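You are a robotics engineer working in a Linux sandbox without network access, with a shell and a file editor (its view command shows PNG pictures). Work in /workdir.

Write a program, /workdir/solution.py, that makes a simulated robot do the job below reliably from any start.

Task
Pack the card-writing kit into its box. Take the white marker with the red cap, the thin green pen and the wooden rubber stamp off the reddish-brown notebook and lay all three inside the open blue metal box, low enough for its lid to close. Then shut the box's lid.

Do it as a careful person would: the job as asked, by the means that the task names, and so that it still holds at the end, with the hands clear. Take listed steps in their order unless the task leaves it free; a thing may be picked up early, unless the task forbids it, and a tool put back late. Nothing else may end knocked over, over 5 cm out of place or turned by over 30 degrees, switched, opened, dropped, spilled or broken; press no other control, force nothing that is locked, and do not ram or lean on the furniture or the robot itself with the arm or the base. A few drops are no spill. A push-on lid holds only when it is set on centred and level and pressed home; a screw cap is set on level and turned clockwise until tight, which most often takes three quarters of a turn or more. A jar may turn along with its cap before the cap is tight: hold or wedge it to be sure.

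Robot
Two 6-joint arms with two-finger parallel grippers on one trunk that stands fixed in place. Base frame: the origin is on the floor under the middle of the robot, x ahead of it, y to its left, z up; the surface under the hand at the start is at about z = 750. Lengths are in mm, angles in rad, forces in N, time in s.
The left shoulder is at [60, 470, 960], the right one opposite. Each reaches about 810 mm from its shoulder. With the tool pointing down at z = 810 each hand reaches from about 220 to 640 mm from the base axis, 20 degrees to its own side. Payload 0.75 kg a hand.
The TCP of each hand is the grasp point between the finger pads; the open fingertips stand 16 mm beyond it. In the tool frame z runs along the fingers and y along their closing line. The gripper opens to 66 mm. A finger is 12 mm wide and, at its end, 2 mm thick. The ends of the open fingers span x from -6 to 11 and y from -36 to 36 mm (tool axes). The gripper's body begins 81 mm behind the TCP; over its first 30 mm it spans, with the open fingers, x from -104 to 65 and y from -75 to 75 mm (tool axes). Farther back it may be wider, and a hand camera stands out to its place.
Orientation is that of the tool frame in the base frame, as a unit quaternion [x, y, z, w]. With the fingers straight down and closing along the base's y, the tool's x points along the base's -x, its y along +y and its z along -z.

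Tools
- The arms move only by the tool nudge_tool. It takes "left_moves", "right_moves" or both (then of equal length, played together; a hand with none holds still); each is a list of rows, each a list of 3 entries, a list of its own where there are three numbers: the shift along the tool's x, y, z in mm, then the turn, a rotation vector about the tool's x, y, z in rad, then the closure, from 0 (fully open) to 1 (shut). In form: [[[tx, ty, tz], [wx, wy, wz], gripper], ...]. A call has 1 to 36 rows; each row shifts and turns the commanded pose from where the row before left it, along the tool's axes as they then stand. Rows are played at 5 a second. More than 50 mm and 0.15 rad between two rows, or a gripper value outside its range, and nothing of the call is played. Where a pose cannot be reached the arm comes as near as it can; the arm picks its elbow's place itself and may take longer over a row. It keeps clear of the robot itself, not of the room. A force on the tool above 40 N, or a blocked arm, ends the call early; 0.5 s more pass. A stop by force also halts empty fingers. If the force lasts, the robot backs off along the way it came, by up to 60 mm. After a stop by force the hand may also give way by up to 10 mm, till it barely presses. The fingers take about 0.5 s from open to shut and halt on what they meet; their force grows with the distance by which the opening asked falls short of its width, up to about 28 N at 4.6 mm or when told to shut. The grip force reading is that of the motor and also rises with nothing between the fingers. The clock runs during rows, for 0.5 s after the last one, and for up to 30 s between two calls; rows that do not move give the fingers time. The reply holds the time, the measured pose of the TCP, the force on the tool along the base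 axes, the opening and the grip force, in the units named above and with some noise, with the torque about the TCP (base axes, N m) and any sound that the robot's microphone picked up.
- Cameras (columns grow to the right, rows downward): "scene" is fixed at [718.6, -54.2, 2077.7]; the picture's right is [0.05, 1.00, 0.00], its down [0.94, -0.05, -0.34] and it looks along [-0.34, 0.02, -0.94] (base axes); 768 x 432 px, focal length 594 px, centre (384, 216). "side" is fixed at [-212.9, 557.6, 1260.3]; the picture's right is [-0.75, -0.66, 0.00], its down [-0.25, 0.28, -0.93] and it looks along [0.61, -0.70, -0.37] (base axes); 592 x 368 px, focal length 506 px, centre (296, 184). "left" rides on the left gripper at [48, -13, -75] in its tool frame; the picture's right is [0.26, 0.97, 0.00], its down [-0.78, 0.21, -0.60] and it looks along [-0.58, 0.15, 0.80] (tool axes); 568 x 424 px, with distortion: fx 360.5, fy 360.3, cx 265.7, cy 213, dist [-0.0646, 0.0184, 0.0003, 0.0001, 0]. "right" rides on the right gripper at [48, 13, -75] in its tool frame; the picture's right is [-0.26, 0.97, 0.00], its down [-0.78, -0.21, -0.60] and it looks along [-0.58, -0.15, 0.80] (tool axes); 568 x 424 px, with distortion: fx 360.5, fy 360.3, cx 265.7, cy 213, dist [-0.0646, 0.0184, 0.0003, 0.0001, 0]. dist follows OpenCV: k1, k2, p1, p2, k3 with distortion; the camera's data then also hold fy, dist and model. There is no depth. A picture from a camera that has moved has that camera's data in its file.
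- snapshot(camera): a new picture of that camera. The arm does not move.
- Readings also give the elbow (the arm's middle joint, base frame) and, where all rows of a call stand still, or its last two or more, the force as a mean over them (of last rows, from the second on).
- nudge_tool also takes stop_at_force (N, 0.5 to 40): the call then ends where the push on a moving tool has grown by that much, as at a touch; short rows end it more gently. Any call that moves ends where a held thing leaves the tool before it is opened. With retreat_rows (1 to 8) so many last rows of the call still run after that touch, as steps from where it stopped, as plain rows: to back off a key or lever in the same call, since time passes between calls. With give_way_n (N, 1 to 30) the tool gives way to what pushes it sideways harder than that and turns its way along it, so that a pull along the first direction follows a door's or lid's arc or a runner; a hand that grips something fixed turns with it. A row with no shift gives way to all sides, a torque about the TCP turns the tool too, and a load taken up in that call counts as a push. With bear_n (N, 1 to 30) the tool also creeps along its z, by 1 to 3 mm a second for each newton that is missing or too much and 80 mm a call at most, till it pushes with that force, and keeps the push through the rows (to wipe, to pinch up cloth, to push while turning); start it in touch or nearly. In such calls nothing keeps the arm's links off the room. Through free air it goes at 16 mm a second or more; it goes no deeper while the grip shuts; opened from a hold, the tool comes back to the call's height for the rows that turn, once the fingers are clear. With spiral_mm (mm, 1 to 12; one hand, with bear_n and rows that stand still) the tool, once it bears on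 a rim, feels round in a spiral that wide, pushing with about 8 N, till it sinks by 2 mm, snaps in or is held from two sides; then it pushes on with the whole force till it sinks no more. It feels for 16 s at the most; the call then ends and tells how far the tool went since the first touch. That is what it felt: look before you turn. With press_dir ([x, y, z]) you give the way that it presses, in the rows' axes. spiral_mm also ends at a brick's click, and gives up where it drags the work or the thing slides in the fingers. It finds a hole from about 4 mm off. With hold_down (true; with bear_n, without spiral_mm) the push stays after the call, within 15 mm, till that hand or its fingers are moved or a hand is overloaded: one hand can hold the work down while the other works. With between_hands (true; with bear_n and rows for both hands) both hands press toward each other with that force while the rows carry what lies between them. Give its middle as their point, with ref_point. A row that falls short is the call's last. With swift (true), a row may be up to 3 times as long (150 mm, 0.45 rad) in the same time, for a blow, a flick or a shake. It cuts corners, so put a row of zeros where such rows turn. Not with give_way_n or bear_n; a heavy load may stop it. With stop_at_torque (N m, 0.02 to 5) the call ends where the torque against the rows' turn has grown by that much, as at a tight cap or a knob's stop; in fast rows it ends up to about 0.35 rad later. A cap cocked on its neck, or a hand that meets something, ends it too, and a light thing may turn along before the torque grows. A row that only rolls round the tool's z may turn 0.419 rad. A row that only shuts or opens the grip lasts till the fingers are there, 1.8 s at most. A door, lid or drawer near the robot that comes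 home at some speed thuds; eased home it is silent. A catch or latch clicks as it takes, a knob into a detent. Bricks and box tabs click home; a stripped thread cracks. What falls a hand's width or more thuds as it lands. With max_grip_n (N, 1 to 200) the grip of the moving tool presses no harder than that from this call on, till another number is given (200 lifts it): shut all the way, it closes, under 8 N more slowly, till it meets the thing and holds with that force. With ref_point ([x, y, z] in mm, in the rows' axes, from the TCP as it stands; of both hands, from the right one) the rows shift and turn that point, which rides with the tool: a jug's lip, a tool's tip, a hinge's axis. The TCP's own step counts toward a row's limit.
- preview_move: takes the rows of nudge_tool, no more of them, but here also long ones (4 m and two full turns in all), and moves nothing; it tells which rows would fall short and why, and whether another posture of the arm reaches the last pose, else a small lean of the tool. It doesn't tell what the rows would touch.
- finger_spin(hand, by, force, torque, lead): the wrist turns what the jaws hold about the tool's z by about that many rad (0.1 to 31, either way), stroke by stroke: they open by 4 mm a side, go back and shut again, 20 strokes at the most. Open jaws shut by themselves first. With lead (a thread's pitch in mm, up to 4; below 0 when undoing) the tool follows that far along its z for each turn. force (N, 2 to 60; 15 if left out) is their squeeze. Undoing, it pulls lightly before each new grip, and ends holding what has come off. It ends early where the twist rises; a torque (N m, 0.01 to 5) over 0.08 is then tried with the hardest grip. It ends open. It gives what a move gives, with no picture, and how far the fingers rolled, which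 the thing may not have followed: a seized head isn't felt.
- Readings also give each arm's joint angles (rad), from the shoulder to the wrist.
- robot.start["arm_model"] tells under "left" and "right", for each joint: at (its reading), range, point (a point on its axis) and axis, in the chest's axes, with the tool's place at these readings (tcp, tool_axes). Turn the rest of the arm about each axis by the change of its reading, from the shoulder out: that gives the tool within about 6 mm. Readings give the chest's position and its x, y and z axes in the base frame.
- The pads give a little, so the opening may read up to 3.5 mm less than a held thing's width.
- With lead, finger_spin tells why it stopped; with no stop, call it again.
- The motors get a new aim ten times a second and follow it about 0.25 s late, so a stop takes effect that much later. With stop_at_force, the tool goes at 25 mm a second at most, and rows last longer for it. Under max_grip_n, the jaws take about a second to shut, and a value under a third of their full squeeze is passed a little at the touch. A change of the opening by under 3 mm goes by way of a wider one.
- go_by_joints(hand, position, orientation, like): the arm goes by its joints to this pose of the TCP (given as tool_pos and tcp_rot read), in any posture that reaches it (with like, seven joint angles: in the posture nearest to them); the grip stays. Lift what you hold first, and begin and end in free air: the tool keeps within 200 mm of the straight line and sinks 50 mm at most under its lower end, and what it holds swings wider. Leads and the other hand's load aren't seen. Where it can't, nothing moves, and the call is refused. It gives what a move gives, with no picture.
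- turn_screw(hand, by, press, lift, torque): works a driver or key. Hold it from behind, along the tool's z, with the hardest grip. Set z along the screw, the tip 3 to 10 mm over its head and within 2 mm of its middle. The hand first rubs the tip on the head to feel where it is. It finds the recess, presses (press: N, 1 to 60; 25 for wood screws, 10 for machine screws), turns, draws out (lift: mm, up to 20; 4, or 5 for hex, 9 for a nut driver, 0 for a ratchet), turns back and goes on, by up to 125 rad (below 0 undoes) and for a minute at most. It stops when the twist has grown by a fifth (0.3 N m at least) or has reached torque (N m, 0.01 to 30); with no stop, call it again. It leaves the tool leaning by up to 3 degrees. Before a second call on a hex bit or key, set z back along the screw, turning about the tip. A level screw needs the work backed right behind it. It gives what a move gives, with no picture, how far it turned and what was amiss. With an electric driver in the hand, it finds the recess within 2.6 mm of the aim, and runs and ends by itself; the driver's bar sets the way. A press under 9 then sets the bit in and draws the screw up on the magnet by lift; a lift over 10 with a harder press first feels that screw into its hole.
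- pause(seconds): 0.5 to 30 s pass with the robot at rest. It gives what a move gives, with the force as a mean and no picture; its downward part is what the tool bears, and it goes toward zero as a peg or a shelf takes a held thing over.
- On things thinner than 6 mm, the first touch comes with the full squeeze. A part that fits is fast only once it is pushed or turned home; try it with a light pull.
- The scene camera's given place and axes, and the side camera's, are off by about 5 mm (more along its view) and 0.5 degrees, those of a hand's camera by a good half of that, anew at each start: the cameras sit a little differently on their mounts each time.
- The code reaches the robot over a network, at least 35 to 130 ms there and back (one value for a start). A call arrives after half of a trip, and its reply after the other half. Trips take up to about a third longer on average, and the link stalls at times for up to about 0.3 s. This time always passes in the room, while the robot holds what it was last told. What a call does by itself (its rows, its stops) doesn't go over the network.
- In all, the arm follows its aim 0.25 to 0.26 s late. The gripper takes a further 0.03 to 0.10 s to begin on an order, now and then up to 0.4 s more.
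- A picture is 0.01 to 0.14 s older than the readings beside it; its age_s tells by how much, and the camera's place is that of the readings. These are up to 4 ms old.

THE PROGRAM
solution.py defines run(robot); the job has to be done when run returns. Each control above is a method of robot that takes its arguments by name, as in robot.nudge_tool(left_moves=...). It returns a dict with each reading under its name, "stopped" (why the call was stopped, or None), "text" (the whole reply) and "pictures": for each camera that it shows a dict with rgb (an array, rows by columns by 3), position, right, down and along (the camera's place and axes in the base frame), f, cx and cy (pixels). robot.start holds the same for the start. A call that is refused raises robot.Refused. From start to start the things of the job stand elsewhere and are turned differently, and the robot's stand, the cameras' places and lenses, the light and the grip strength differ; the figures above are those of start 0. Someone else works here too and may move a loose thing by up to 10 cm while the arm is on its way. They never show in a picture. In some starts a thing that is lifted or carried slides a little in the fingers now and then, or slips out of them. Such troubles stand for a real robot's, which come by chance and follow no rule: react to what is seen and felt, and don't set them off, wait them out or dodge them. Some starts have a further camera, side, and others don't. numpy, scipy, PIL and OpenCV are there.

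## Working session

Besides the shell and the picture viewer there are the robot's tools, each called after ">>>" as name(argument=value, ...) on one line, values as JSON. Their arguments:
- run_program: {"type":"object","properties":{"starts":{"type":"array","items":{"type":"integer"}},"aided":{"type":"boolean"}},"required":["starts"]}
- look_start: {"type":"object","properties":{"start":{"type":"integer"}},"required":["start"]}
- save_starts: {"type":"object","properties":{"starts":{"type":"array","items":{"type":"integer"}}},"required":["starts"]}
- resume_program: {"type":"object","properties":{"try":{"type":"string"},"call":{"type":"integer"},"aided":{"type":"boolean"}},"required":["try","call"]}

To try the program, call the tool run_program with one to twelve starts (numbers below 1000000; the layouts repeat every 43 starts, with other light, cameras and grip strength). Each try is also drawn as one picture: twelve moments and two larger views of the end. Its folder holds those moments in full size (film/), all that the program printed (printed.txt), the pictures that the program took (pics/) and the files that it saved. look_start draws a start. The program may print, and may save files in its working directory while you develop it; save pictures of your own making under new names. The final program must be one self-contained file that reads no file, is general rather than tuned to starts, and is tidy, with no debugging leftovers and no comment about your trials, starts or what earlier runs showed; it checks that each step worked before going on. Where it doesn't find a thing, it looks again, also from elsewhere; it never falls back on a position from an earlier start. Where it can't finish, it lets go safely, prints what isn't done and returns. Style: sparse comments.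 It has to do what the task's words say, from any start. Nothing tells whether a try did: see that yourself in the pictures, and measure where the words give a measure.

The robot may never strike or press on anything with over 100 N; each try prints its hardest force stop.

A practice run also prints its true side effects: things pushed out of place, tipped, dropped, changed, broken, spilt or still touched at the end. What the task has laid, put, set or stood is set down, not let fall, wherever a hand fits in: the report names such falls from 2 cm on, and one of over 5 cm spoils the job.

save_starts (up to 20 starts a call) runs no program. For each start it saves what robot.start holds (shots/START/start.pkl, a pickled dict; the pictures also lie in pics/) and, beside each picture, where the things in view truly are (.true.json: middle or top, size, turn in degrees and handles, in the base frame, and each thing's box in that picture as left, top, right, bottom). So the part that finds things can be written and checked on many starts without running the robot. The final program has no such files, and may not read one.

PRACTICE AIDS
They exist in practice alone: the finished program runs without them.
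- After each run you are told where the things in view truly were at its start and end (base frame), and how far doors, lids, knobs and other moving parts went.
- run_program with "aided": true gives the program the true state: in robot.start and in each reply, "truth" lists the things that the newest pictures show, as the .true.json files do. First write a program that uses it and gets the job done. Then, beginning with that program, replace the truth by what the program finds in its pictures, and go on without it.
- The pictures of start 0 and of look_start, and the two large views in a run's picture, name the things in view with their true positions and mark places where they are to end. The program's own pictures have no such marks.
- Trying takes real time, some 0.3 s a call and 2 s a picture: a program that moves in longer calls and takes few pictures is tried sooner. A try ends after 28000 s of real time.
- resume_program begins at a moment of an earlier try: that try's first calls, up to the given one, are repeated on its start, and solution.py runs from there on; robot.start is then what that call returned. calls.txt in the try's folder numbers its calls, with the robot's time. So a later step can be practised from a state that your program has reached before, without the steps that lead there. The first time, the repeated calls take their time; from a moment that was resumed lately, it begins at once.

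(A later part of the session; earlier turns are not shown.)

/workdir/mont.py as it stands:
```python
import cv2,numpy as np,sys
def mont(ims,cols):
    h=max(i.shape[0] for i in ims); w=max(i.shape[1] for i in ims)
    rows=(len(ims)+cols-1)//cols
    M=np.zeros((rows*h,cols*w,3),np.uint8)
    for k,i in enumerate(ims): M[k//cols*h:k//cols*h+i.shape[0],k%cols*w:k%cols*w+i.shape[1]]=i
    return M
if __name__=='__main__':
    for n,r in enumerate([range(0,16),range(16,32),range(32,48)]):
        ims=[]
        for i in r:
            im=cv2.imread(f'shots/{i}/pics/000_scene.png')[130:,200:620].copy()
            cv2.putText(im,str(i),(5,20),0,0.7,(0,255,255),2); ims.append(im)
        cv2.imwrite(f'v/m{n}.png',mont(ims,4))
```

View /workdir/v/m0.png

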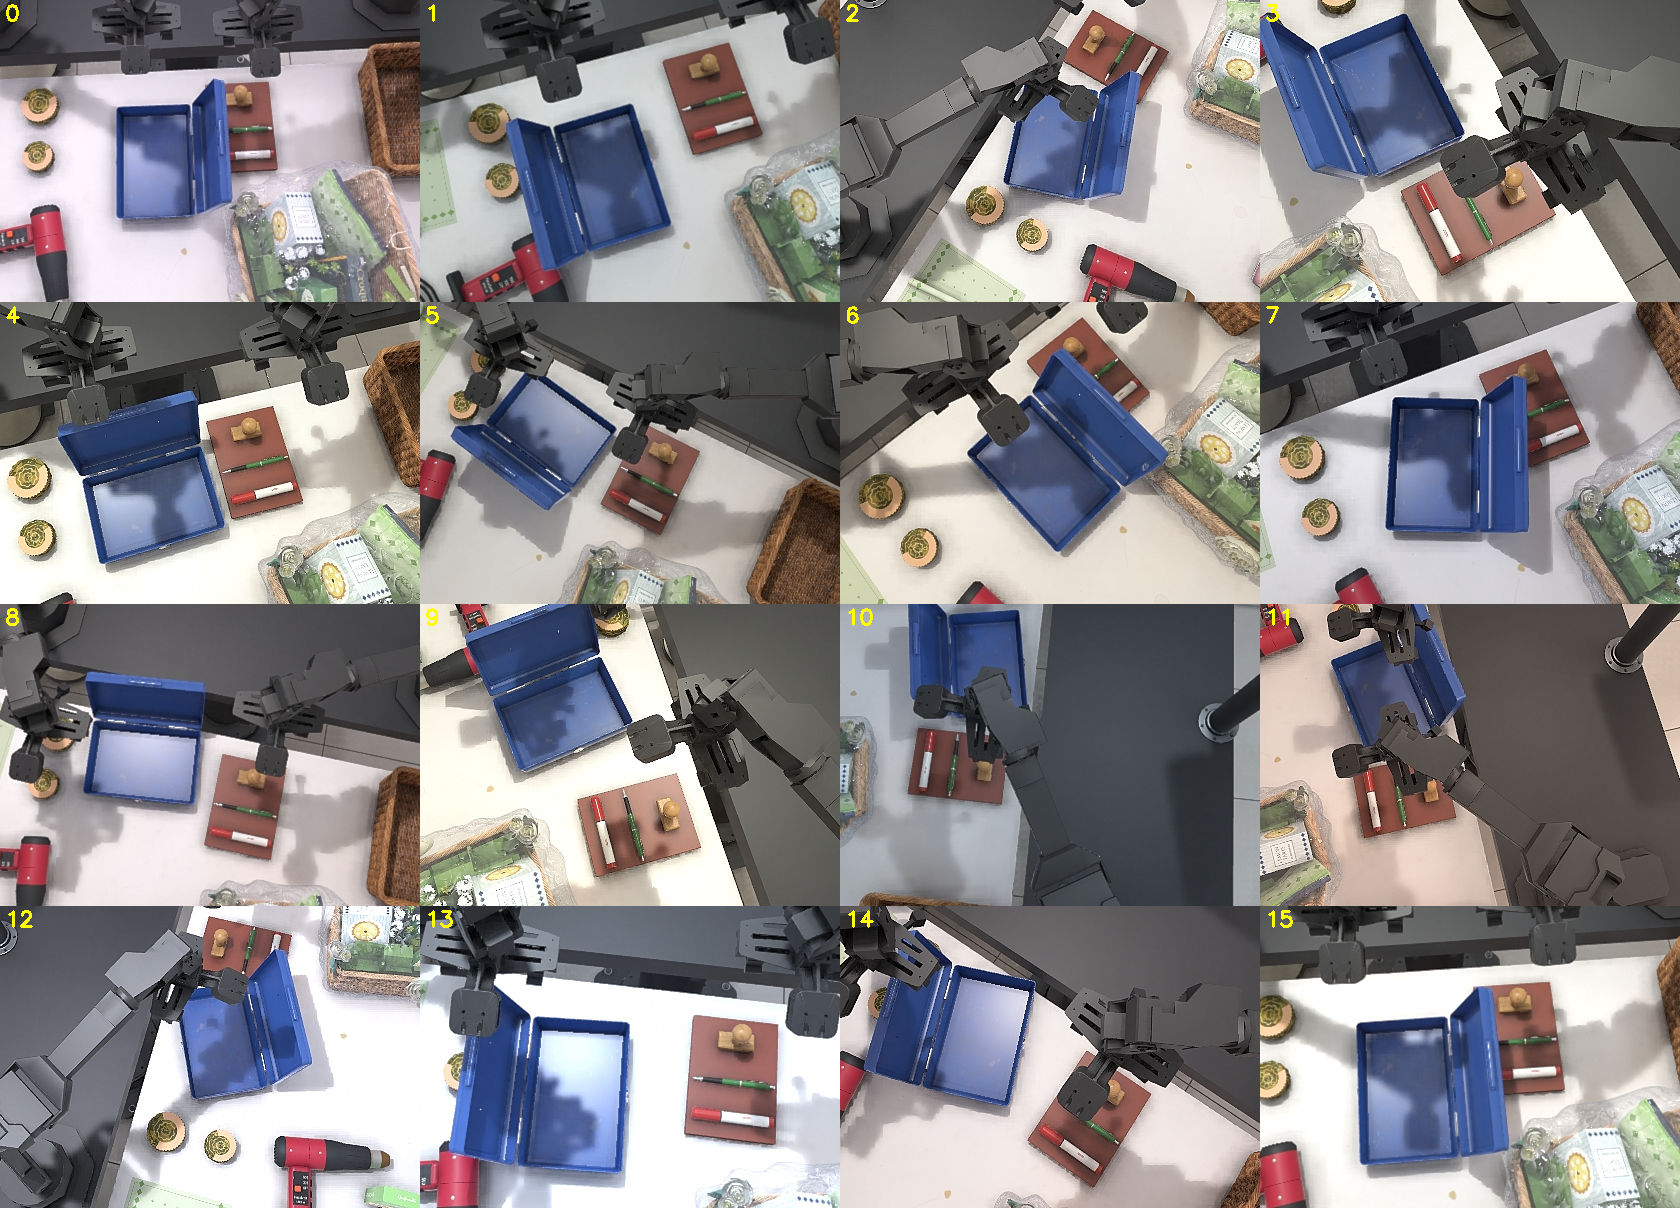

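View /workdir/v/m1.png

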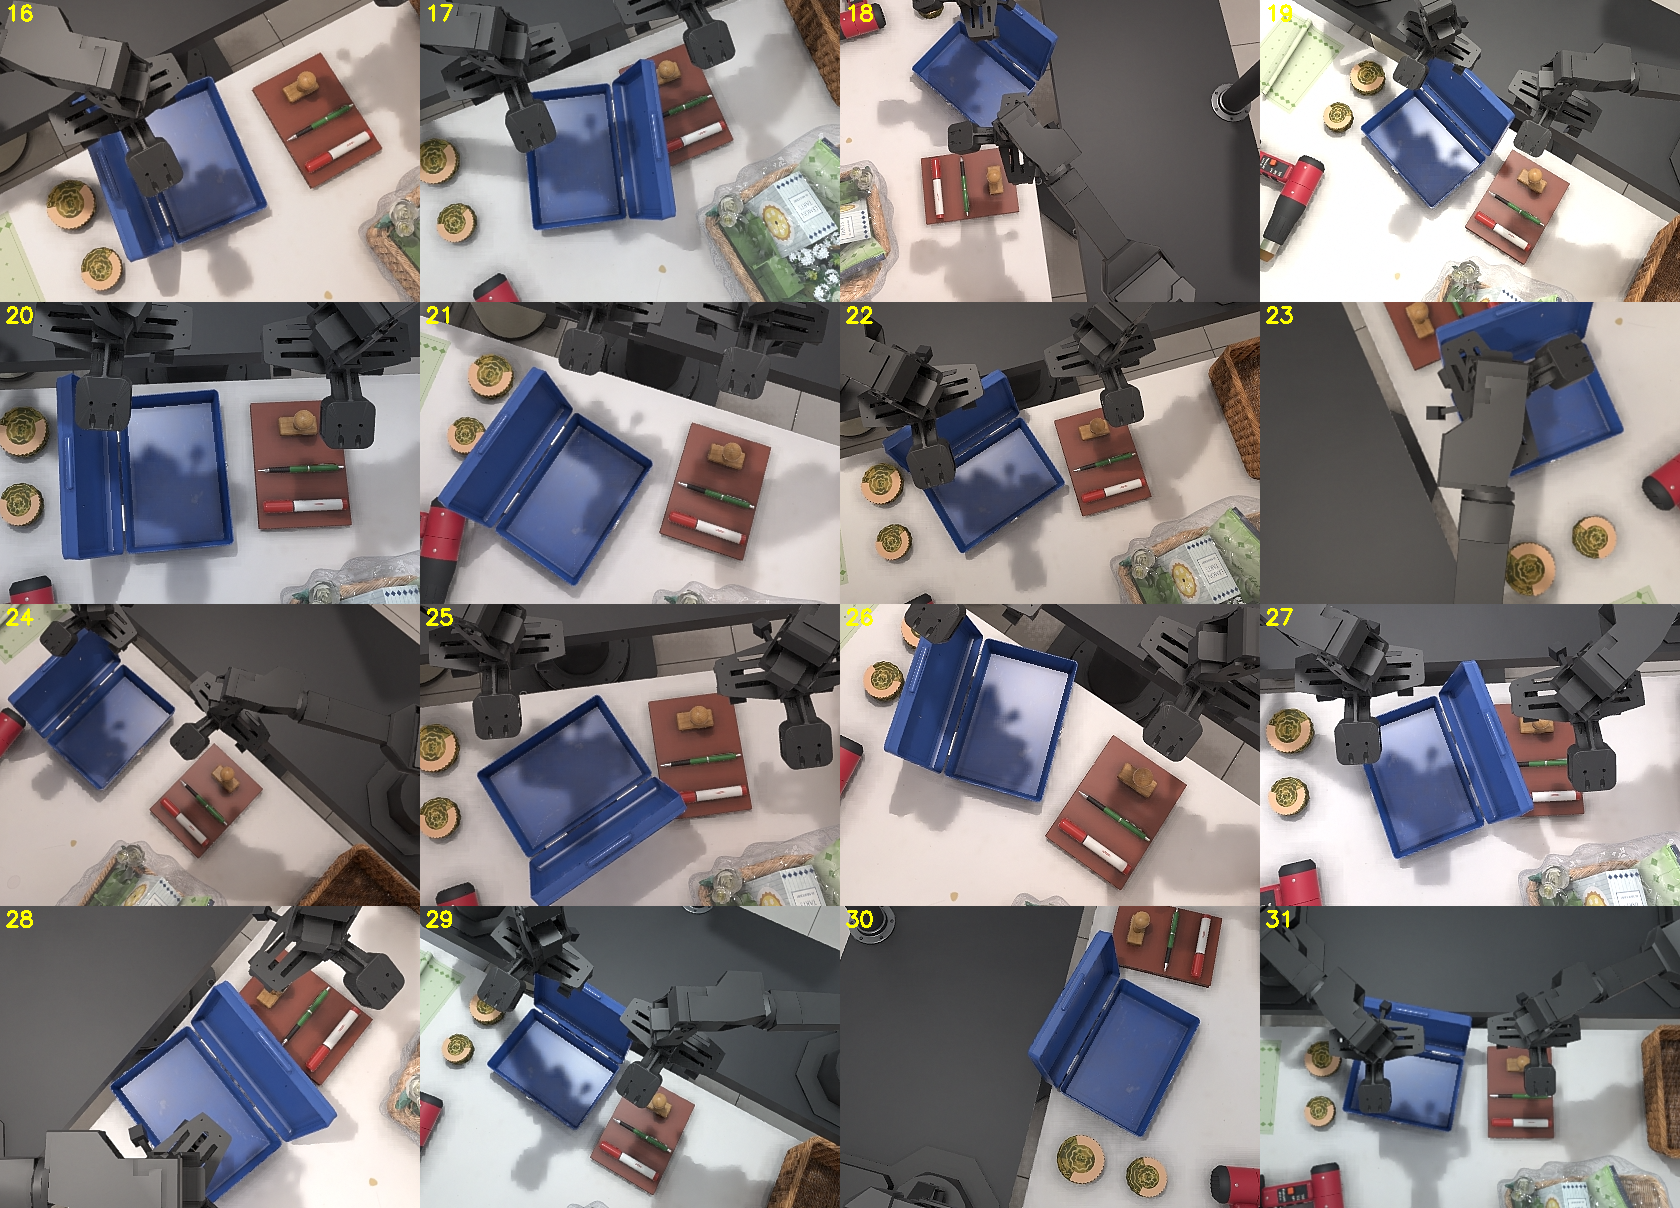

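```bash
cd /workdir; cat > tab2.py <<'E'
import json,glob,pickle,sys
import numpy as np
for i in range(46):
    s=pickle.load(open(f'shots/{i}/start.pkl','rb'))
    T={}
    for c in ['scene','left','right','side']:
        try:
            for t in json.load(open(f'shots/{i}/pics/000_{c}.true.json'))['things']: T.setdefault(t['name'],t)
        except FileNotFoundError: pass
    p=s['pictures']['scene']
    print(i,np.round(s['left_tool_pos']),np.round(s['right_tool_pos']),np.round(p['position']),p['f'],p['rgb'].shape,np.round(s['pictures']['side']['position']),s['pictures']['left']['f'],T.get('shrink film',{}).get('centre'))
print(set(T))
E
python3 tab2.py
```

```text
0 [ 275.   92. 1076.] [ 265. -118. 1076.] [ 719.  -54. 2078.] 593.5 (432, 768, 3) [-213.  558. 1260.] 360.5 [676.0, 188.0, 903.0]
1 [ 302.  187. 1115.] [ 270. -107. 1112.] [ 510. -100. 1776.] 494.8 (432, 768, 3) [ 908. -475. 1242.] 360.5 [676.0, 288.0, 903.0]
2 [ 268.  112. 1125.] [ 278.  -84. 1076.] [ 441. -371. 2080.] 593.5 (432, 768, 3) [ 681. 1022. 1413.] 360.5 None
3 [ 356.  220. 1076.] [ 280.  -75. 1076.] [ 520.  306. 1725.] 581.3 (432, 768, 3) [ 431.  827. 1120.] 360.5 [726.0, 288.0, 903.0]
4 [ 313.  166. 1098.] [ 261. -125. 1077.] [ 563.  -49. 1766.] 483.3 (432, 768, 3) [1009. -302. 1249.] 360.5 None
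5 [ 280.   75. 1075.] [ 306. -179. 1076.] [ 508.   94. 2120.] 593.5 (432, 768, 3) [ 122.  750. 1212.] 360.5 None
6 [ 268.  112. 1076.] [ 280.  -76. 1075.] [ 462. -136. 1778.] 519.8 (432, 768, 3) [ 474.  430. 2070.] 360.5 None
7 [ 266.  117. 1121.] [ 267. -113. 1076.] [ 569. -117. 1777.] 514.3 (432, 768, 3) [  25.  736. 1192.] 360.5 None
8 [ 276.   89. 1075.] [ 361. -289. 1077.] [ 535.  -18. 2136.] 593.5 (432, 768, 3) [ 597.  624. 1279.] 360.5 None
9 [ 283.   66. 1076.] [ 349. -231. 1077.] [ 467.  216. 1760.] 497.2 (432, 768, 3) [ 646.  630. 1297.] 360.5 None
10 [ 260.  129. 1109.] [ 316. -162. 1076.] [ 190.  358. 2095.] 593.5 (432, 768, 3) [-385.  512. 1143.] 360.5 None
11 [ 313.  165. 1076.] [ 285.  -55. 1075.] [ 292.  362. 2124.] 593.5 (432, 768, 3) [ 935. -201. 1316.] 360.5 [676.0, 288.0, 903.0]
12 [ 270.  107. 1077.] [ 260. -129. 1104.] [ 363. -474. 2067.] 593.5 (432, 768, 3) [ 469. 1073. 1364.] 360.5 None
13 [ 278.   84. 1075.] [ 325. -263. 1077.] [ 589. -102. 1753.] 585.5 (432, 768, 3) [ 590.  614. 1314.] 360.5 None
14 [ 278.   82. 1075.] [ 350. -229. 1076.] [ 436.   45. 1794.] 516.7 (432, 768, 3) [ 871. 1310. 1568.] 360.5 None
15 [ 263.  124. 1077.] [ 268. -110. 1076.] [ 582.  -19. 1757.] 542.5 (432, 768, 3) [-197.  592. 1272.] 360.5 None
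16 [ 264.  121. 1127.] [ 309. -172. 1077.] [ 480. -190. 1745.] 549.9 (432, 768, 3) [-160.  565. 1303.] 360.5 None
17 [ 261.  127. 1076.] [ 270. -106. 1076.] [ 451.  -56. 1784.] 536.4 (432, 768, 3) [-222.  598. 1245.] 360.5 None
18 [ 276.   89. 1076.] [ 314. -165. 1077.] [ 296.  314. 2117.] 593.5 (432, 768, 3) [ 986. -464. 1118.] 360.5 None
19 [ 268.  112. 1104.] [ 266. -115. 1077.] [ 654.  148. 2087.] 593.5 (432, 768, 3) [ 786. -557. 1303.] 360.5 None
20 [ 272.  102. 1076.] [ 262. -125. 1125.] [ 464.  -59. 1747.] 593.5 (432, 768, 3) [ 858. -451. 1224.] 360.5 None
21 [ 265.  119. 1127.] [ 283.  -63. 1076.] [ 560.   35. 1800.] 572.9 (432, 768, 3) [ 609. 1104. 1408.] 360.5 None
22 [ 285.   56. 1075.] [ 303. -184. 1134.] [ 480. -106. 1799.] 483.4 (432, 768, 3) [ 608.  667. 1194.] 360.5 None
23 [ 313.  165. 1076.] [ 275.  -90. 1075.] [ 191. -167. 1783.] 593.5 (432, 768, 3) [-270.  565. 1193.] 360.5 [676.0, 238.0, 903.0]
24 [ 274.   96. 1076.] [ 305. -181. 1077.] [ 546.  232. 2088.] 593.5 (432, 768, 3) [ 855. -526. 1242.] 360.5 None
25 [ 346.  236. 1077.] [ 277.  -87. 1076.] [ 484.   21. 1798.] 593.5 (432, 768, 3) [-201.  584. 1330.] 360.5 None
26 [ 273.   99. 1076.] [ 312. -168. 1098.] [ 521.   31. 1768.] 581.4 (432, 768, 3) [ 373.  766. 1203.] 360.5 None
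27 [ 312.  169. 1076.] [ 279.  -79. 1076.] [ 454.   17. 1786.] 550.1 (432, 768, 3) [ 657.  844. 1747.] 360.5 [676.0, 289.0, 903.0]
28 [ 284.   60. 1075.] [ 340. -243. 1077.] [ 314. -184. 1786.] 593.5 (432, 768, 3) [ 959. -341. 1248.] 360.5 None
29 [ 270.  106. 1076.] [ 267. -112. 1120.] [ 491.  109. 1753.] 436.8 (432, 768, 3) [ 695. -578. 1313.] 360.5 None
30 [ 271.  105. 1076.] [ 396. -470. 1071.] [ 194. -379. 1874.] 593.5 (432, 768, 3) [ 961. -514. 1228.] 360.5 None
31 [ 283.   67. 1109.] [ 301. -188. 1131.] [ 448.  -80. 2157.] 593.5 (432, 768, 3) [ 969. -243. 1288.] 360.5 None
32 [ 261.  128. 1076.] [ 272. -100. 1077.] [ 429.   88. 1810.] 593.5 (432, 768, 3) [-324.  548. 1176.] 360.5 None
33 [ 273.   98. 1076.] [ 314. -164. 1077.] [ 608.   58. 1718.] 471.7 (432, 768, 3) [ 242.  751. 1210.] 360.5 None
34 [ 275.   94. 1107.] [ 269. -109. 1077.] [ 501.  144. 1729.] 544.1 (432, 768, 3) [ 402.  742. 1188.] 360.5 None
35 [ 295.  197. 1137.] [ 274.  -96. 1076.] [ 624.  -30. 2122.] 593.5 (432, 768, 3) [ 884. -440. 1283.] 360.5 None
36 [ 276.   88. 1076.] [ 268. -110. 1076.] [ 584.   34. 2117.] 593.5 (432, 768, 3) [ 948. -335. 1266.] 360.5 None
37 [ 312.  169. 1124.] [ 278.  -83. 1076.] [ 752.  196. 2068.] 593.5 (432, 768, 3) [ 350.  790. 1298.] 360.5 [676.0, 288.0, 903.0]
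38 [ 280.   77. 1075.] [ 303. -184. 1077.] [ 450.  116. 1753.] 448.0 (432, 768, 3) [ 941. -201. 1272.] 360.5 None
39 [ 280.   78. 1075.] [ 311. -170. 1130.] [ 561.   76. 1749.] 530.3 (432, 768, 3) [ 291.  758. 1141.] 360.5 None
40 [ 312.  167. 1076.] [ 275.  -92. 1076.] [ 644.  -25. 2092.] 593.5 (432, 768, 3) [-296.  573. 1112.] 360.5 [676.0, 239.0, 903.0]
41 [ 267.  115. 1076.] [ 273.  -99. 1076.] [ 545.   26. 1755.] 564.4 (432, 768, 3) [ 621.  672. 1273.] 360.5 None
42 [ 302.  185. 1077.] [ 265. -119. 1076.] [ 447.  -31. 1776.] 593.5 (432, 768, 3) [ 463.  735. 1296.] 360.5 [676.0, 289.0, 903.0]
43 [ 271.  104. 1076.] [ 314. -165. 1076.] [ 444.  -70. 1792.] 534.8 (432, 768, 3) [-182. -633. 1222.] 360.5 [676.0, 188.0, 903.0]
44 [ 303.  184. 1076.] [ 277.  -88. 1076.] [ 453.  287. 1752.] 535.3 (432, 768, 3) [ 128.  805. 1112.] 360.5 [676.0, 288.0, 903.0]
45 [ 314.  164. 1120.] [ 279.  -80. 1111.] [ -59.    8. 2134.] 593.5 (432, 768, 3) [  43.  792. 1229.] 360.5 [676.0, 289.0, 903.0]
{'leaf sprig', 'small brocade gift tub', 'lemon tart box', 'white flower sprig', 'rubber stamp', 'cash box', 'pen', 'shrink film', 'cash box lid', 'marker pen', 'large brocade gift tub', 'notebook', 'prayer mat case'}
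```

```bash
cd /workdir; python3 -c "
import cv2
from mont import mont
ims=[cv2.imread(f'shots/{i}/pics/000_{c}.png') for i,c in [(0,'left'),(4,'left'),(13,'left'),(2,'right'),(6,'right'),(21,'right')]]
cv2.imwrite('v/a.png',mont(ims,3))
ims=[cv2.resize(cv2.imread(f'shots/{i}/pics/000_side.png'),None,fx=1.4,fy=1.4,interpolation=cv2.INTER_CUBIC) for i in [3,9,22,34]]
cv2.imwrite('v/b.png',mont(ims,2))
"
```

```text
(no output)
```

View /workdir/v/a.png

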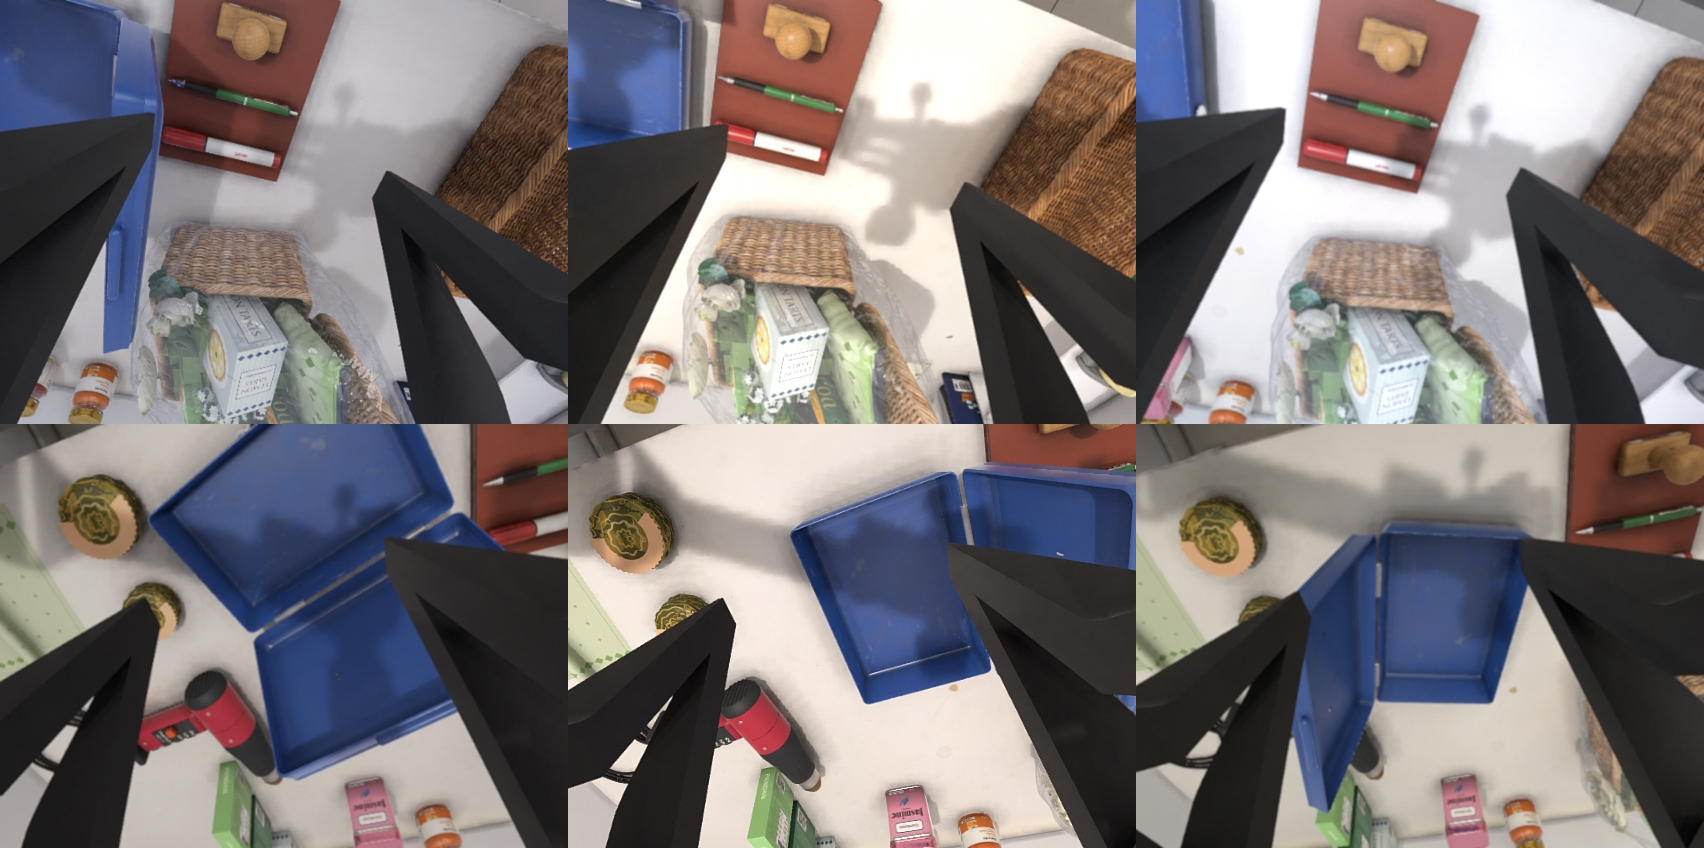

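View /workdir/v/b.png

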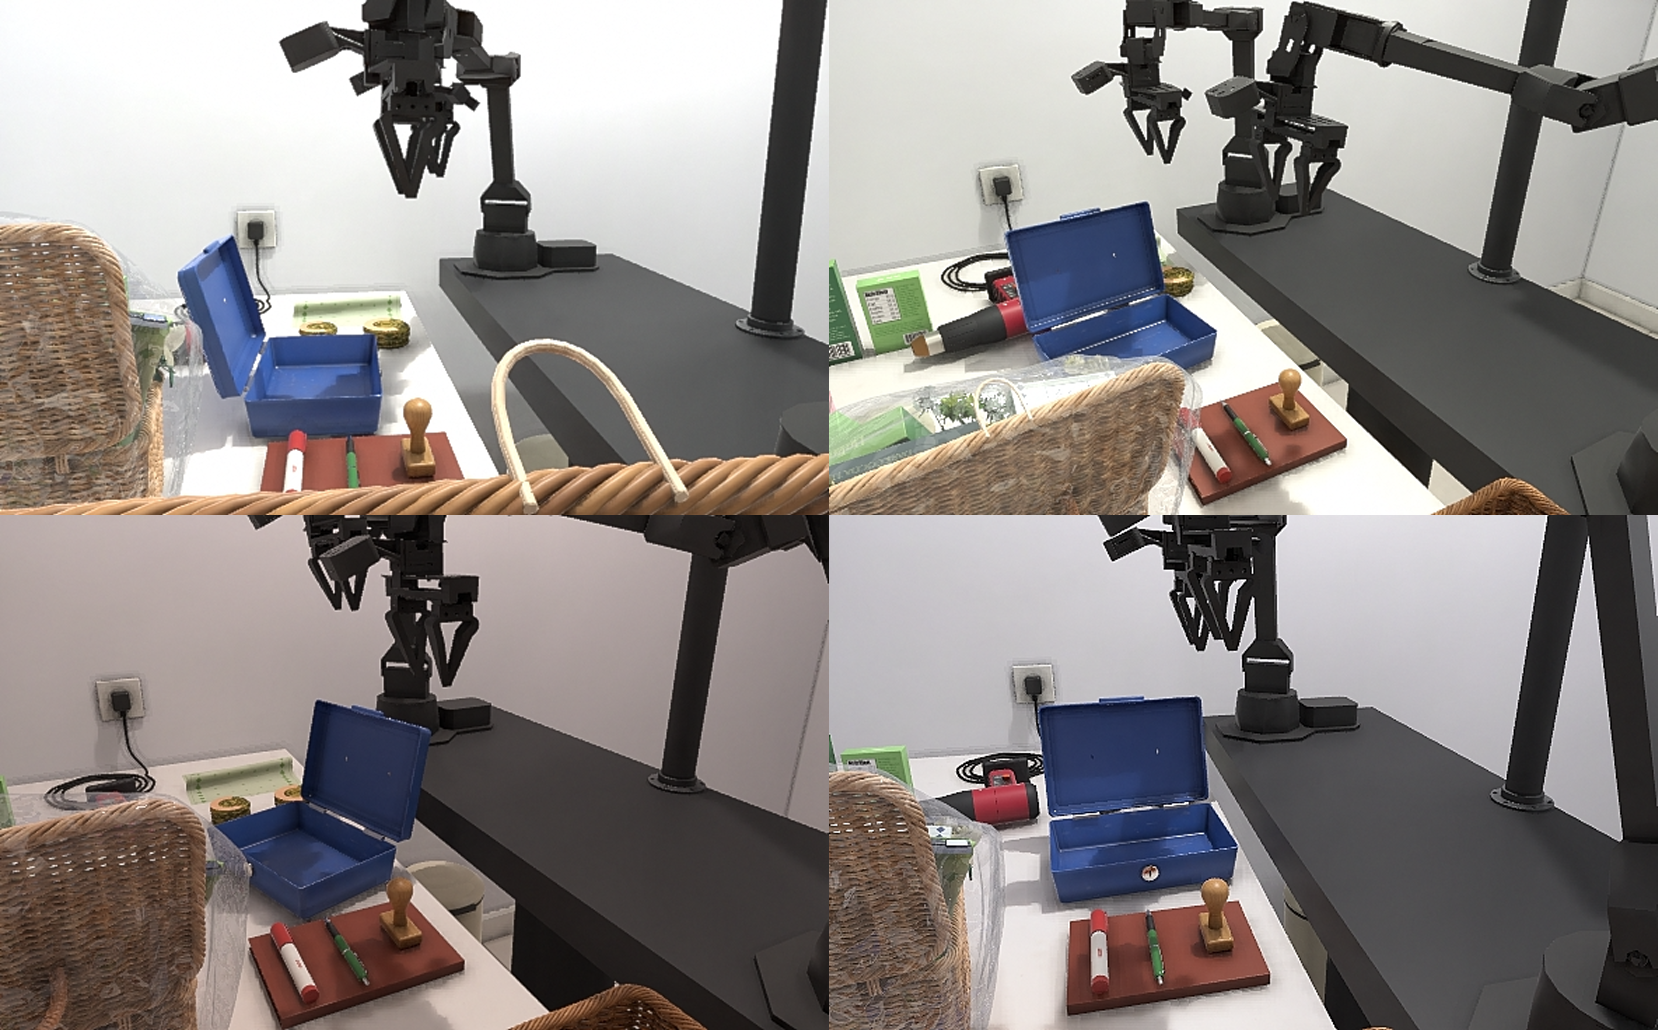

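```bash
cd /workdir; cat > solution.py <<'E'
import numpy as np, pickle, time
from scipy.spatial.transform import Rotation as Rot
LOG=[]
def pose(r,h):
    return np.array(r[h+'_tool_pos'],float), Rot.from_quat(r[h+'_tcp_rot']).as_matrix()
def down(yaw,tilt=0,taz=0):
    R=Rot.from_euler('z',yaw,degrees=True).as_matrix()@np.diag([-1.,1,-1])
    ax=np.array([np.sin(np.radians(taz)),-np.cos(np.radians(taz)),0])
    return Rot.from_rotvec(ax*np.radians(tilt)).as_matrix()@R
def run(robot):
    cmd={h:pose(robot.start,h) for h in('left','right')}
    def go(h,p,R,g=0,step=30,**k):
        p0,R0=cmd[h]; p=np.array(p,float)
        w=Rot.from_matrix(R0.T@R).as_rotvec()
        n=int(max(1,np.ceil(np.linalg.norm(p-p0)/step),np.ceil(np.linalg.norm(w)/0.12)))
        rows=[];Rc=R0
        for i in range(n):
            rows.append([list(Rc.T@(p-p0)/n),list(w/n),g]); Rc=Rc@Rot.from_rotvec(w/n).as_matrix()
        t=time.time()
        r=robot.nudge_tool(**{h+'_moves':rows},**k)
        cmd[h]=(p,R)
        pm,Rm=pose(r,h)
        print('go',h,p,'n',n,'t',r['time'],'err',np.round(pm-p,1),np.round(np.degrees(Rot.from_matrix(Rm@R.T).as_rotvec()),1),'F',r[h+'_force'],r['stopped'],list(r['pictures']),round(time.time()-t,1))
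        LOG.append(r)
        return r
    def snap(c):
        t=time.time(); r=robot.snapshot(camera=c); LOG.append(r); print('snap',c,list(r.keys()),r.get('time'),round(time.time()-t,1))
    r=go('left',[300,190,1000],down(0)); print(r['text']); print(r.get('truth'))
    snap('left')
    for i in range(3): go('left',[300,190,1000],down(0))
    r=robot.pause(seconds=2); print(r['text'])
    go('left',[300,190,900],down(0));snap('left')
    go('left',[360,190,830],down(0));snap('left');snap('scene');snap('side')
    go('left',[360,190,900],down(0))
    go('left',[360,190,900],down(-90));snap('left');snap('scene');snap('side')
    go('left',[380,190,830],down(-90));snap('left')
    go('left',[380,190,950],down(-90))
    go('left',[300,190,950],down(0))
    go('left',[260,190,900],down(0,45,0));snap('left');snap('scene');snap('side')
    go('left',[240,190,880],down(0,60,0));snap('left');snap('scene');snap('side')
    go('left',[260,190,1000],down(0,30,0))
    go('left',[380,20,1000],down(-60,20,-60));snap('left')
    go('left',[420,-20,900],down(-60,20,-60));snap('left');snap('scene');snap('side')
    go('left',[420,-20,900],down(-60,20,-60),g=1);snap('left')
    pickle.dump(LOG,open('log.pkl','wb'))
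E
```

```text
(no output)
```

>>> run_program(starts=[1], aided=true)

```text
start 1: the program ran to its end; ended at 32 s after 38 calls; force stops 0; side effects: none; picture: runs/004_start1/film.png
truly, at the start (base frame, mm): marker pen middle [420.0, 190.0, 773.0], turned -90.0 degrees; cash box middle [450.0, -61.0, 776.0], turned -179.0 degrees; rubber stamp middle [290.0, 190.0, 803.0], turned -90.0 degrees; pen middle [360.0, 190.0, 769.0], turned -90.0 degrees; cash box lid middle [452.0, -191.0, 884.0], turned to 105.0 degrees (shut 0.0, open 105.0); notebook middle [350.0, 190.0, 757.0], turned -90.0 degrees; prayer mat case middle [605.0, 339.0, 954.0], turned 21.0 degrees; lemon tart box middle [603.0, 246.0, 887.0], turned 5.0 degrees; large brocade gift tub middle [280.0, -270.0, 767.0], turned -90.0 degrees; white flower sprig middle [663.0, 233.0, 899.0], turned -82.0 degrees; white flower sprig middle [650.0, 288.0, 892.0], turned -81.0 degrees; leaf sprig middle [661.0, 284.0, 918.0], turned -81.0 degrees; small brocade gift tub middle [400.0, -270.0, 768.0], turned -90.0 degrees; leaf sprig middle [682.0, 224.0, 894.0], turned -81.0 degrees; white flower sprig middle [697.0, 229.0, 901.0], turned -81.0 degrees; shrink film middle [676.0, 288.0, 903.0]
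truly, at the end (base frame, mm): marker pen middle [420.0, 190.0, 773.0], turned -90.0 degrees; cash box middle [450.0, -61.0, 776.0], turned -179.0 degrees; rubber stamp middle [290.0, 190.0, 803.0], turned -90.0 degrees; pen middle [360.0, 190.0, 769.0], turned -90.0 degrees; cash box lid middle [452.0, -191.0, 884.0], turned to 105.0 degrees (shut 0.0, open 105.0); notebook middle [350.0, 190.0, 757.0], turned -90.0 degrees; small brocade gift tub middle [400.0, -270.0, 768.0], turned -90.0 degrees; large brocade gift tub middle [280.0, -270.0, 767.0], turned -90.0 degrees; lemon tart box middle [603.0, 246.0, 887.0], turned 5.0 degrees; heat gun middle [643.0, -292.0, 782.0], turned 10.0 degrees; heat gun switch middle [572.0, -317.0, 804.0], slid to 0.0 (shut 0.0, open 21.0); white flower sprig middle [663.0, 233.0, 899.0], turned -82.0 degrees; leaf sprig middle [682.0, 224.0, 894.0], turned -81.0 degrees; white flower sprig middle [697.0, 229.0, 901.0], turned -81.0 degrees; white flower sprig middle [650.0, 288.0, 892.0], turned -81.0 degrees; packed hamper middle [671.0, 239.0, 841.0], turned -81.0 degrees
truly, parts that move: cash box lid turns from 0 (shut) to 105 (open) degrees: 105 at the start, 105 to 105 on the way, 105 at the end; heat gun switch slides from 0 (shut) to 21 (open) mm: 0 at the start, 0 to 0 on the way, 0 at the end
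 n 4 t 9.6 err [-4.  4.  4.] [ 0.2  0.1 -0.1] F [-11.4, 8.5, 3.1] None [] 1.2
snap left ['stopped', 'text', 'taken', 'truth', 'pictures'] None 1.3
snap scene ['stopped', 'text', 'taken', 'truth', 'pictures'] None 1.2
snap side ['stopped', 'text', 'taken', 'truth', 'pictures'] None 0.7
go left [360. 190. 900.] n 3 t 11.2 err [ -3.9   4.9 -10.5] [ 1.1  1.3 -0.1] F [-3.8, 1.5, -9.3] None [] 0.9
go left [360. 190. 900.] n 14 t 14.6 err [-2.8  2.2 -6.7] [0.7 1.2 0.4] F [-1.4, 1.1, -4.2] None [] 2.5
snap left ['stopped', 'text', 'taken', 'truth', 'pictures'] None 1.4
snap scene ['stopped', 'text', 'taken', 'truth', 'pictures'] None 1.2
snap side ['stopped', 'text', 'taken', 'truth', 'pictures'] None 0.7
go left [380. 190. 830.] n 3 t 16.2 err [-0.7 -4.   7.1] [-0.5 -0.2 -0.2] F [3.0, -2.8, 4.6] None [] 1.2
snap left ['stopped', 'text', 'taken', 'truth', 'pictures'] None 1.3
go left [380. 190. 950.] n 4 t 17.7 err [ -2.    0.1 -12.5] [ 1.1  1.6 -0.2] F [-1.9, 1.5, -7.8] None [] 1.3
go left [300. 190. 950.] n 14 t 21.1 err [ 1.6  0.5 -5.6] [ 0.7  0.6 -0.3] F [11.5, -11.1, 1.9] None [] 2.3
go left [260. 190. 900.] n 7 t 23.1 err [ 1.6 -3.   4.7] [-1.   0.2  0.3] F [1.5, -2.4, 5.0] None [] 2.2
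snap left ['stopped', 'text', 'taken', 'truth', 'pictures'] None 1.5
snap scene ['stopped', 'text', 'taken', 'truth', 'pictures'] None 1.3
snap side ['stopped', 'text', 'taken', 'truth', 'pictures'] None 0.8
go left [240. 190. 880.] n 3 t 24.7 err [ 2.8 -1.8  4.1] [-1.1  0.1  0. ] F [1.3, -5.0, 5.3] None [] 0.9
snap left ['stopped', 'text', 'taken', 'truth', 'pictures'] None 1.5
snap scene ['stopped', 'text', 'taken', 'truth', 'pictures'] None 1.2
snap side ['stopped', 'text', 'taken', 'truth', 'pictures'] None 0.8
go left [ 260.  190. 1000.] n 5 t 26.7 err [-0.8  0.5 -6.2] [ 1.5 -0.1 -0.6] F [-0.4, 1.5, -9.5] None [] 1.4
go left [ 380.   20. 1000.] n 9 t 29.1 err [-3.1  0.5 -2. ] [ 0.2 -0.   0.1] F [-12.7, 16.3, -6.2] None [] 2.2
snap left ['stopped', 'text', 'taken', 'truth', 'pictures'] None 1.3
go left [420. -20. 900.] n 4 t 30.6 err [-2.9  2.2 -1.3] [0.6 0.2 0. ] F [-14.2, 18.5, -1.3] None [] 1.5
snap left ['stopped', 'text', 'taken', 'truth', 'pictures'] None 1.7
snap scene ['stopped', 'text', 'taken', 'truth', 'pictures'] None 1.1
snap side ['stopped', 'text', 'taken', 'truth', 'pictures'] None 0.8
go left [420. -20. 900.] n 1 t 32.2 err [-1.6  1.1 -1.6] [0.4 0.3 0.1] F [-15.5, 19.7, -1.9] None [] 0.8
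snap left ['stopped', 'text', 'taken', 'truth', 'pictures'] None 1.2
```

```bash
cd /workdir; ls runs/004_start1 runs/004_start1/pics; head -50 runs/004_start1/printed.txt | cut -c1-400; head -8 runs/004_start1/calls.txt | cut -c1-300
```

```text
runs/004_start1:
calls.txt
film
film.png
log.pkl
pics
printed.txt
solution.py

runs/004_start1/pics:
000_left.json
000_left.png
000_right.json
000_right.png
000_scene.json
000_scene.png
000_side.json
000_side.png
002_left.json
002_left.png
009_left.json
009_left.png
011_left.json
011_left.png
012_scene.json
012_scene.png
013_side.json
013_side.png
016_left.json
016_left.png
017_scene.json
017_scene.png
018_side.json
018_side.png
020_left.json
020_left.png
025_left.json
025_left.png
026_scene.json
026_scene.png
027_side.json
027_side.png
029_left.json
029_left.png
030_scene.json
030_scene.png
031_side.json
031_side.png
034_left.json
034_left.png
037_left.json
037_left.png
038_scene.json
038_scene.png
039_side.json
039_side.png
041_left.json
041_left.png
go left [ 300.  190. 1000.] n 4 t 1.5 err [ 1.1 -2.3  1.5] [0.6 0.3 0. ] F [9.7, -9.9, 4.9] None [] 1.3
time: 1.5
left_tool_pos: [301.1, 187.7, 1001.5]
left_tcp_rot: [0.0, 1.0, 0.005, -0.003]
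left_force: [9.7, -9.9, 4.9]
left_torque: [0.19, 0.17, -0.04]
left_grip_width: 66.1
left_gripper_force: 0.0
left_joint angles: [0.864, 0.065, 0.0, 1.688, -0.002, 1.403, 0.864]
left_elbow: [111.9, 410.9, 1253.4]
right_tool_pos: [270.0, -107.4, 1112.0]
right_tcp_rot: [-0.001, 1.0, -0.004, -0.002]
right_force: [-3.9, -6.2, -4.7]
right_torque: [0.28, -0.07, 0.03]
right_grip_width: 65.9
right_gripper_force: 0.2
right_joint angles: [1.045, 0.244, 0.0, 1.073, -0.002, 1.834, 1.044]
right_elbow: [123.5, -357.4, 1238.3]
left joints allow a turn about the tool's z of: [3.84, -2.094]
chest position: [-0.0, -0.1, 959.9]
chest axes: [[1.0, 0.0, 0.0], [0.0, 1.0, 0.0], [0.0, 0.0, 1.0]]
[{'name': 'marker pen', 'centre': [420.0, 190.0, 773.0], 'size': [135.0, 20.0, 18.0], 'yaw': -90.0, 'tilt': 0, 'foot_top_z': [764.0, 783.0]}, {'name': 'cash box', 'centre': [450.0, -61.0, 776.0], 'size': [250.0, 168.0, 53.0], 'yaw': -179.0, 'tilt': 0, 'foot_top_z': [750.0, 803.0]}, {'name': 'rubber stamp', 'centre': [290.0, 190.0, 803.0], 'size': [62.0, 32.0, 78.0], 'yaw': -90.0, 'tilt': 0, 'foot_
snap left ['stopped', 'text', 'taken', 'truth', 'pictures'] None 1.8
go left [ 300.  190. 1000.] n 1 t 2.4 err [ 1.3 -2.5  0.5] [0.5 0.2 0. ] F [9.4, -9.9, 4.6] None [] 0.8
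go left [ 300.  190. 1000.] n 1 t 3.2 err [ 1.1 -2.4  0.4] [0.5 0.2 0. ] F [7.8, -8.8, 4.1] None [] 0.8
go left [ 300.  190. 1000.] n 1 t 4.0 err [ 1.  -2.4  0.3] [0.5 0.2 0. ] F [8.4, -8.5, 3.8] None [] 0.8
time: 6.7
left_tool_pos: [300.8, 187.6, 1000.0]
left_tcp_rot: [0.0, 1.0, 0.004, -0.002]
left_force: [6.9, -6.0, 2.0]
left_mean force: [7.64, -7.57, 3.1]
left_torque: [0.19, 0.17, -0.05]
left_grip_width: 66.1
left_gripper_force: 0.1
left_joint angles: [0.866, 0.063, 0.0, 1.695, -0.002, 1.395, 0.864]
left_elbow: [111.9, 410.9, 1253.4]
right_tool_pos: [270.0, -107.4, 1112.7]
right_tcp_rot: [-0.001, 1.0, -0.004, -0.001]
right_force: [-0.9, -4.4, -3.7]
right_mean force: [-2.31, -4.86, -4.15]
right_torque: [0.22, -0.05, 0.06]
right_grip_width: 65.9
right_gripper_force: 0.1
right_joint angles: [1.047, 0.244, 0.0, 1.072, -0.002, 1.834, 1.044]
right_elbow: [123.5, -357.4, 1238.3]
chest position: [-0.0, -0.1, 959.9]
chest axes: [[1.0, 0.0, 0.0], [0.0, 1.0, 0.0], [0.0, 0.0, 1.0]]
go left [300. 190. 900.] n 4 t 8.1 err [ 1.7 -0.1  7.7] [-0.5 -0.6  0. ] F [1.3, -2.4, 5.6] None [] 1.6
snap left ['stopped', 'text', 'taken', 'truth', 'pictures'] None 1.6
go left [360. 190. 830.] n 4 t 9.6 err [-4.  4.  4.] [ 0.2  0.1 -0.1] F [-11.4, 8.5, 3.1] None [] 1.2
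1 1.5 s nudge_tool
2 1.6 s snapshot
3 2.4 s nudge_tool
4 3.2 s nudge_tool
5 4.0 s nudge_tool
6 6.7 s pause
7 8.1 s nudge_tool
8 8.2 s snapshot
```

```bash
cd /workdir; python3 -c "
import cv2
from mont import mont
d='runs/004_start1/pics/'
ims=[cv2.imread(d+f'{i:03d}_left.png') for i in [9,11,16,20,25,29,34,37,41]]
cv2.imwrite('v/a.png',mont(ims,3))
ims=[cv2.resize(cv2.imread(d+f'{i:03d}_side.png'),None,fx=1.4,fy=1.4,interpolation=cv2.INTER_CUBIC) for i in [13,18,31,39]]
cv2.imwrite('v/b.png',mont(ims,2))
"
```

```text
(no output)
```

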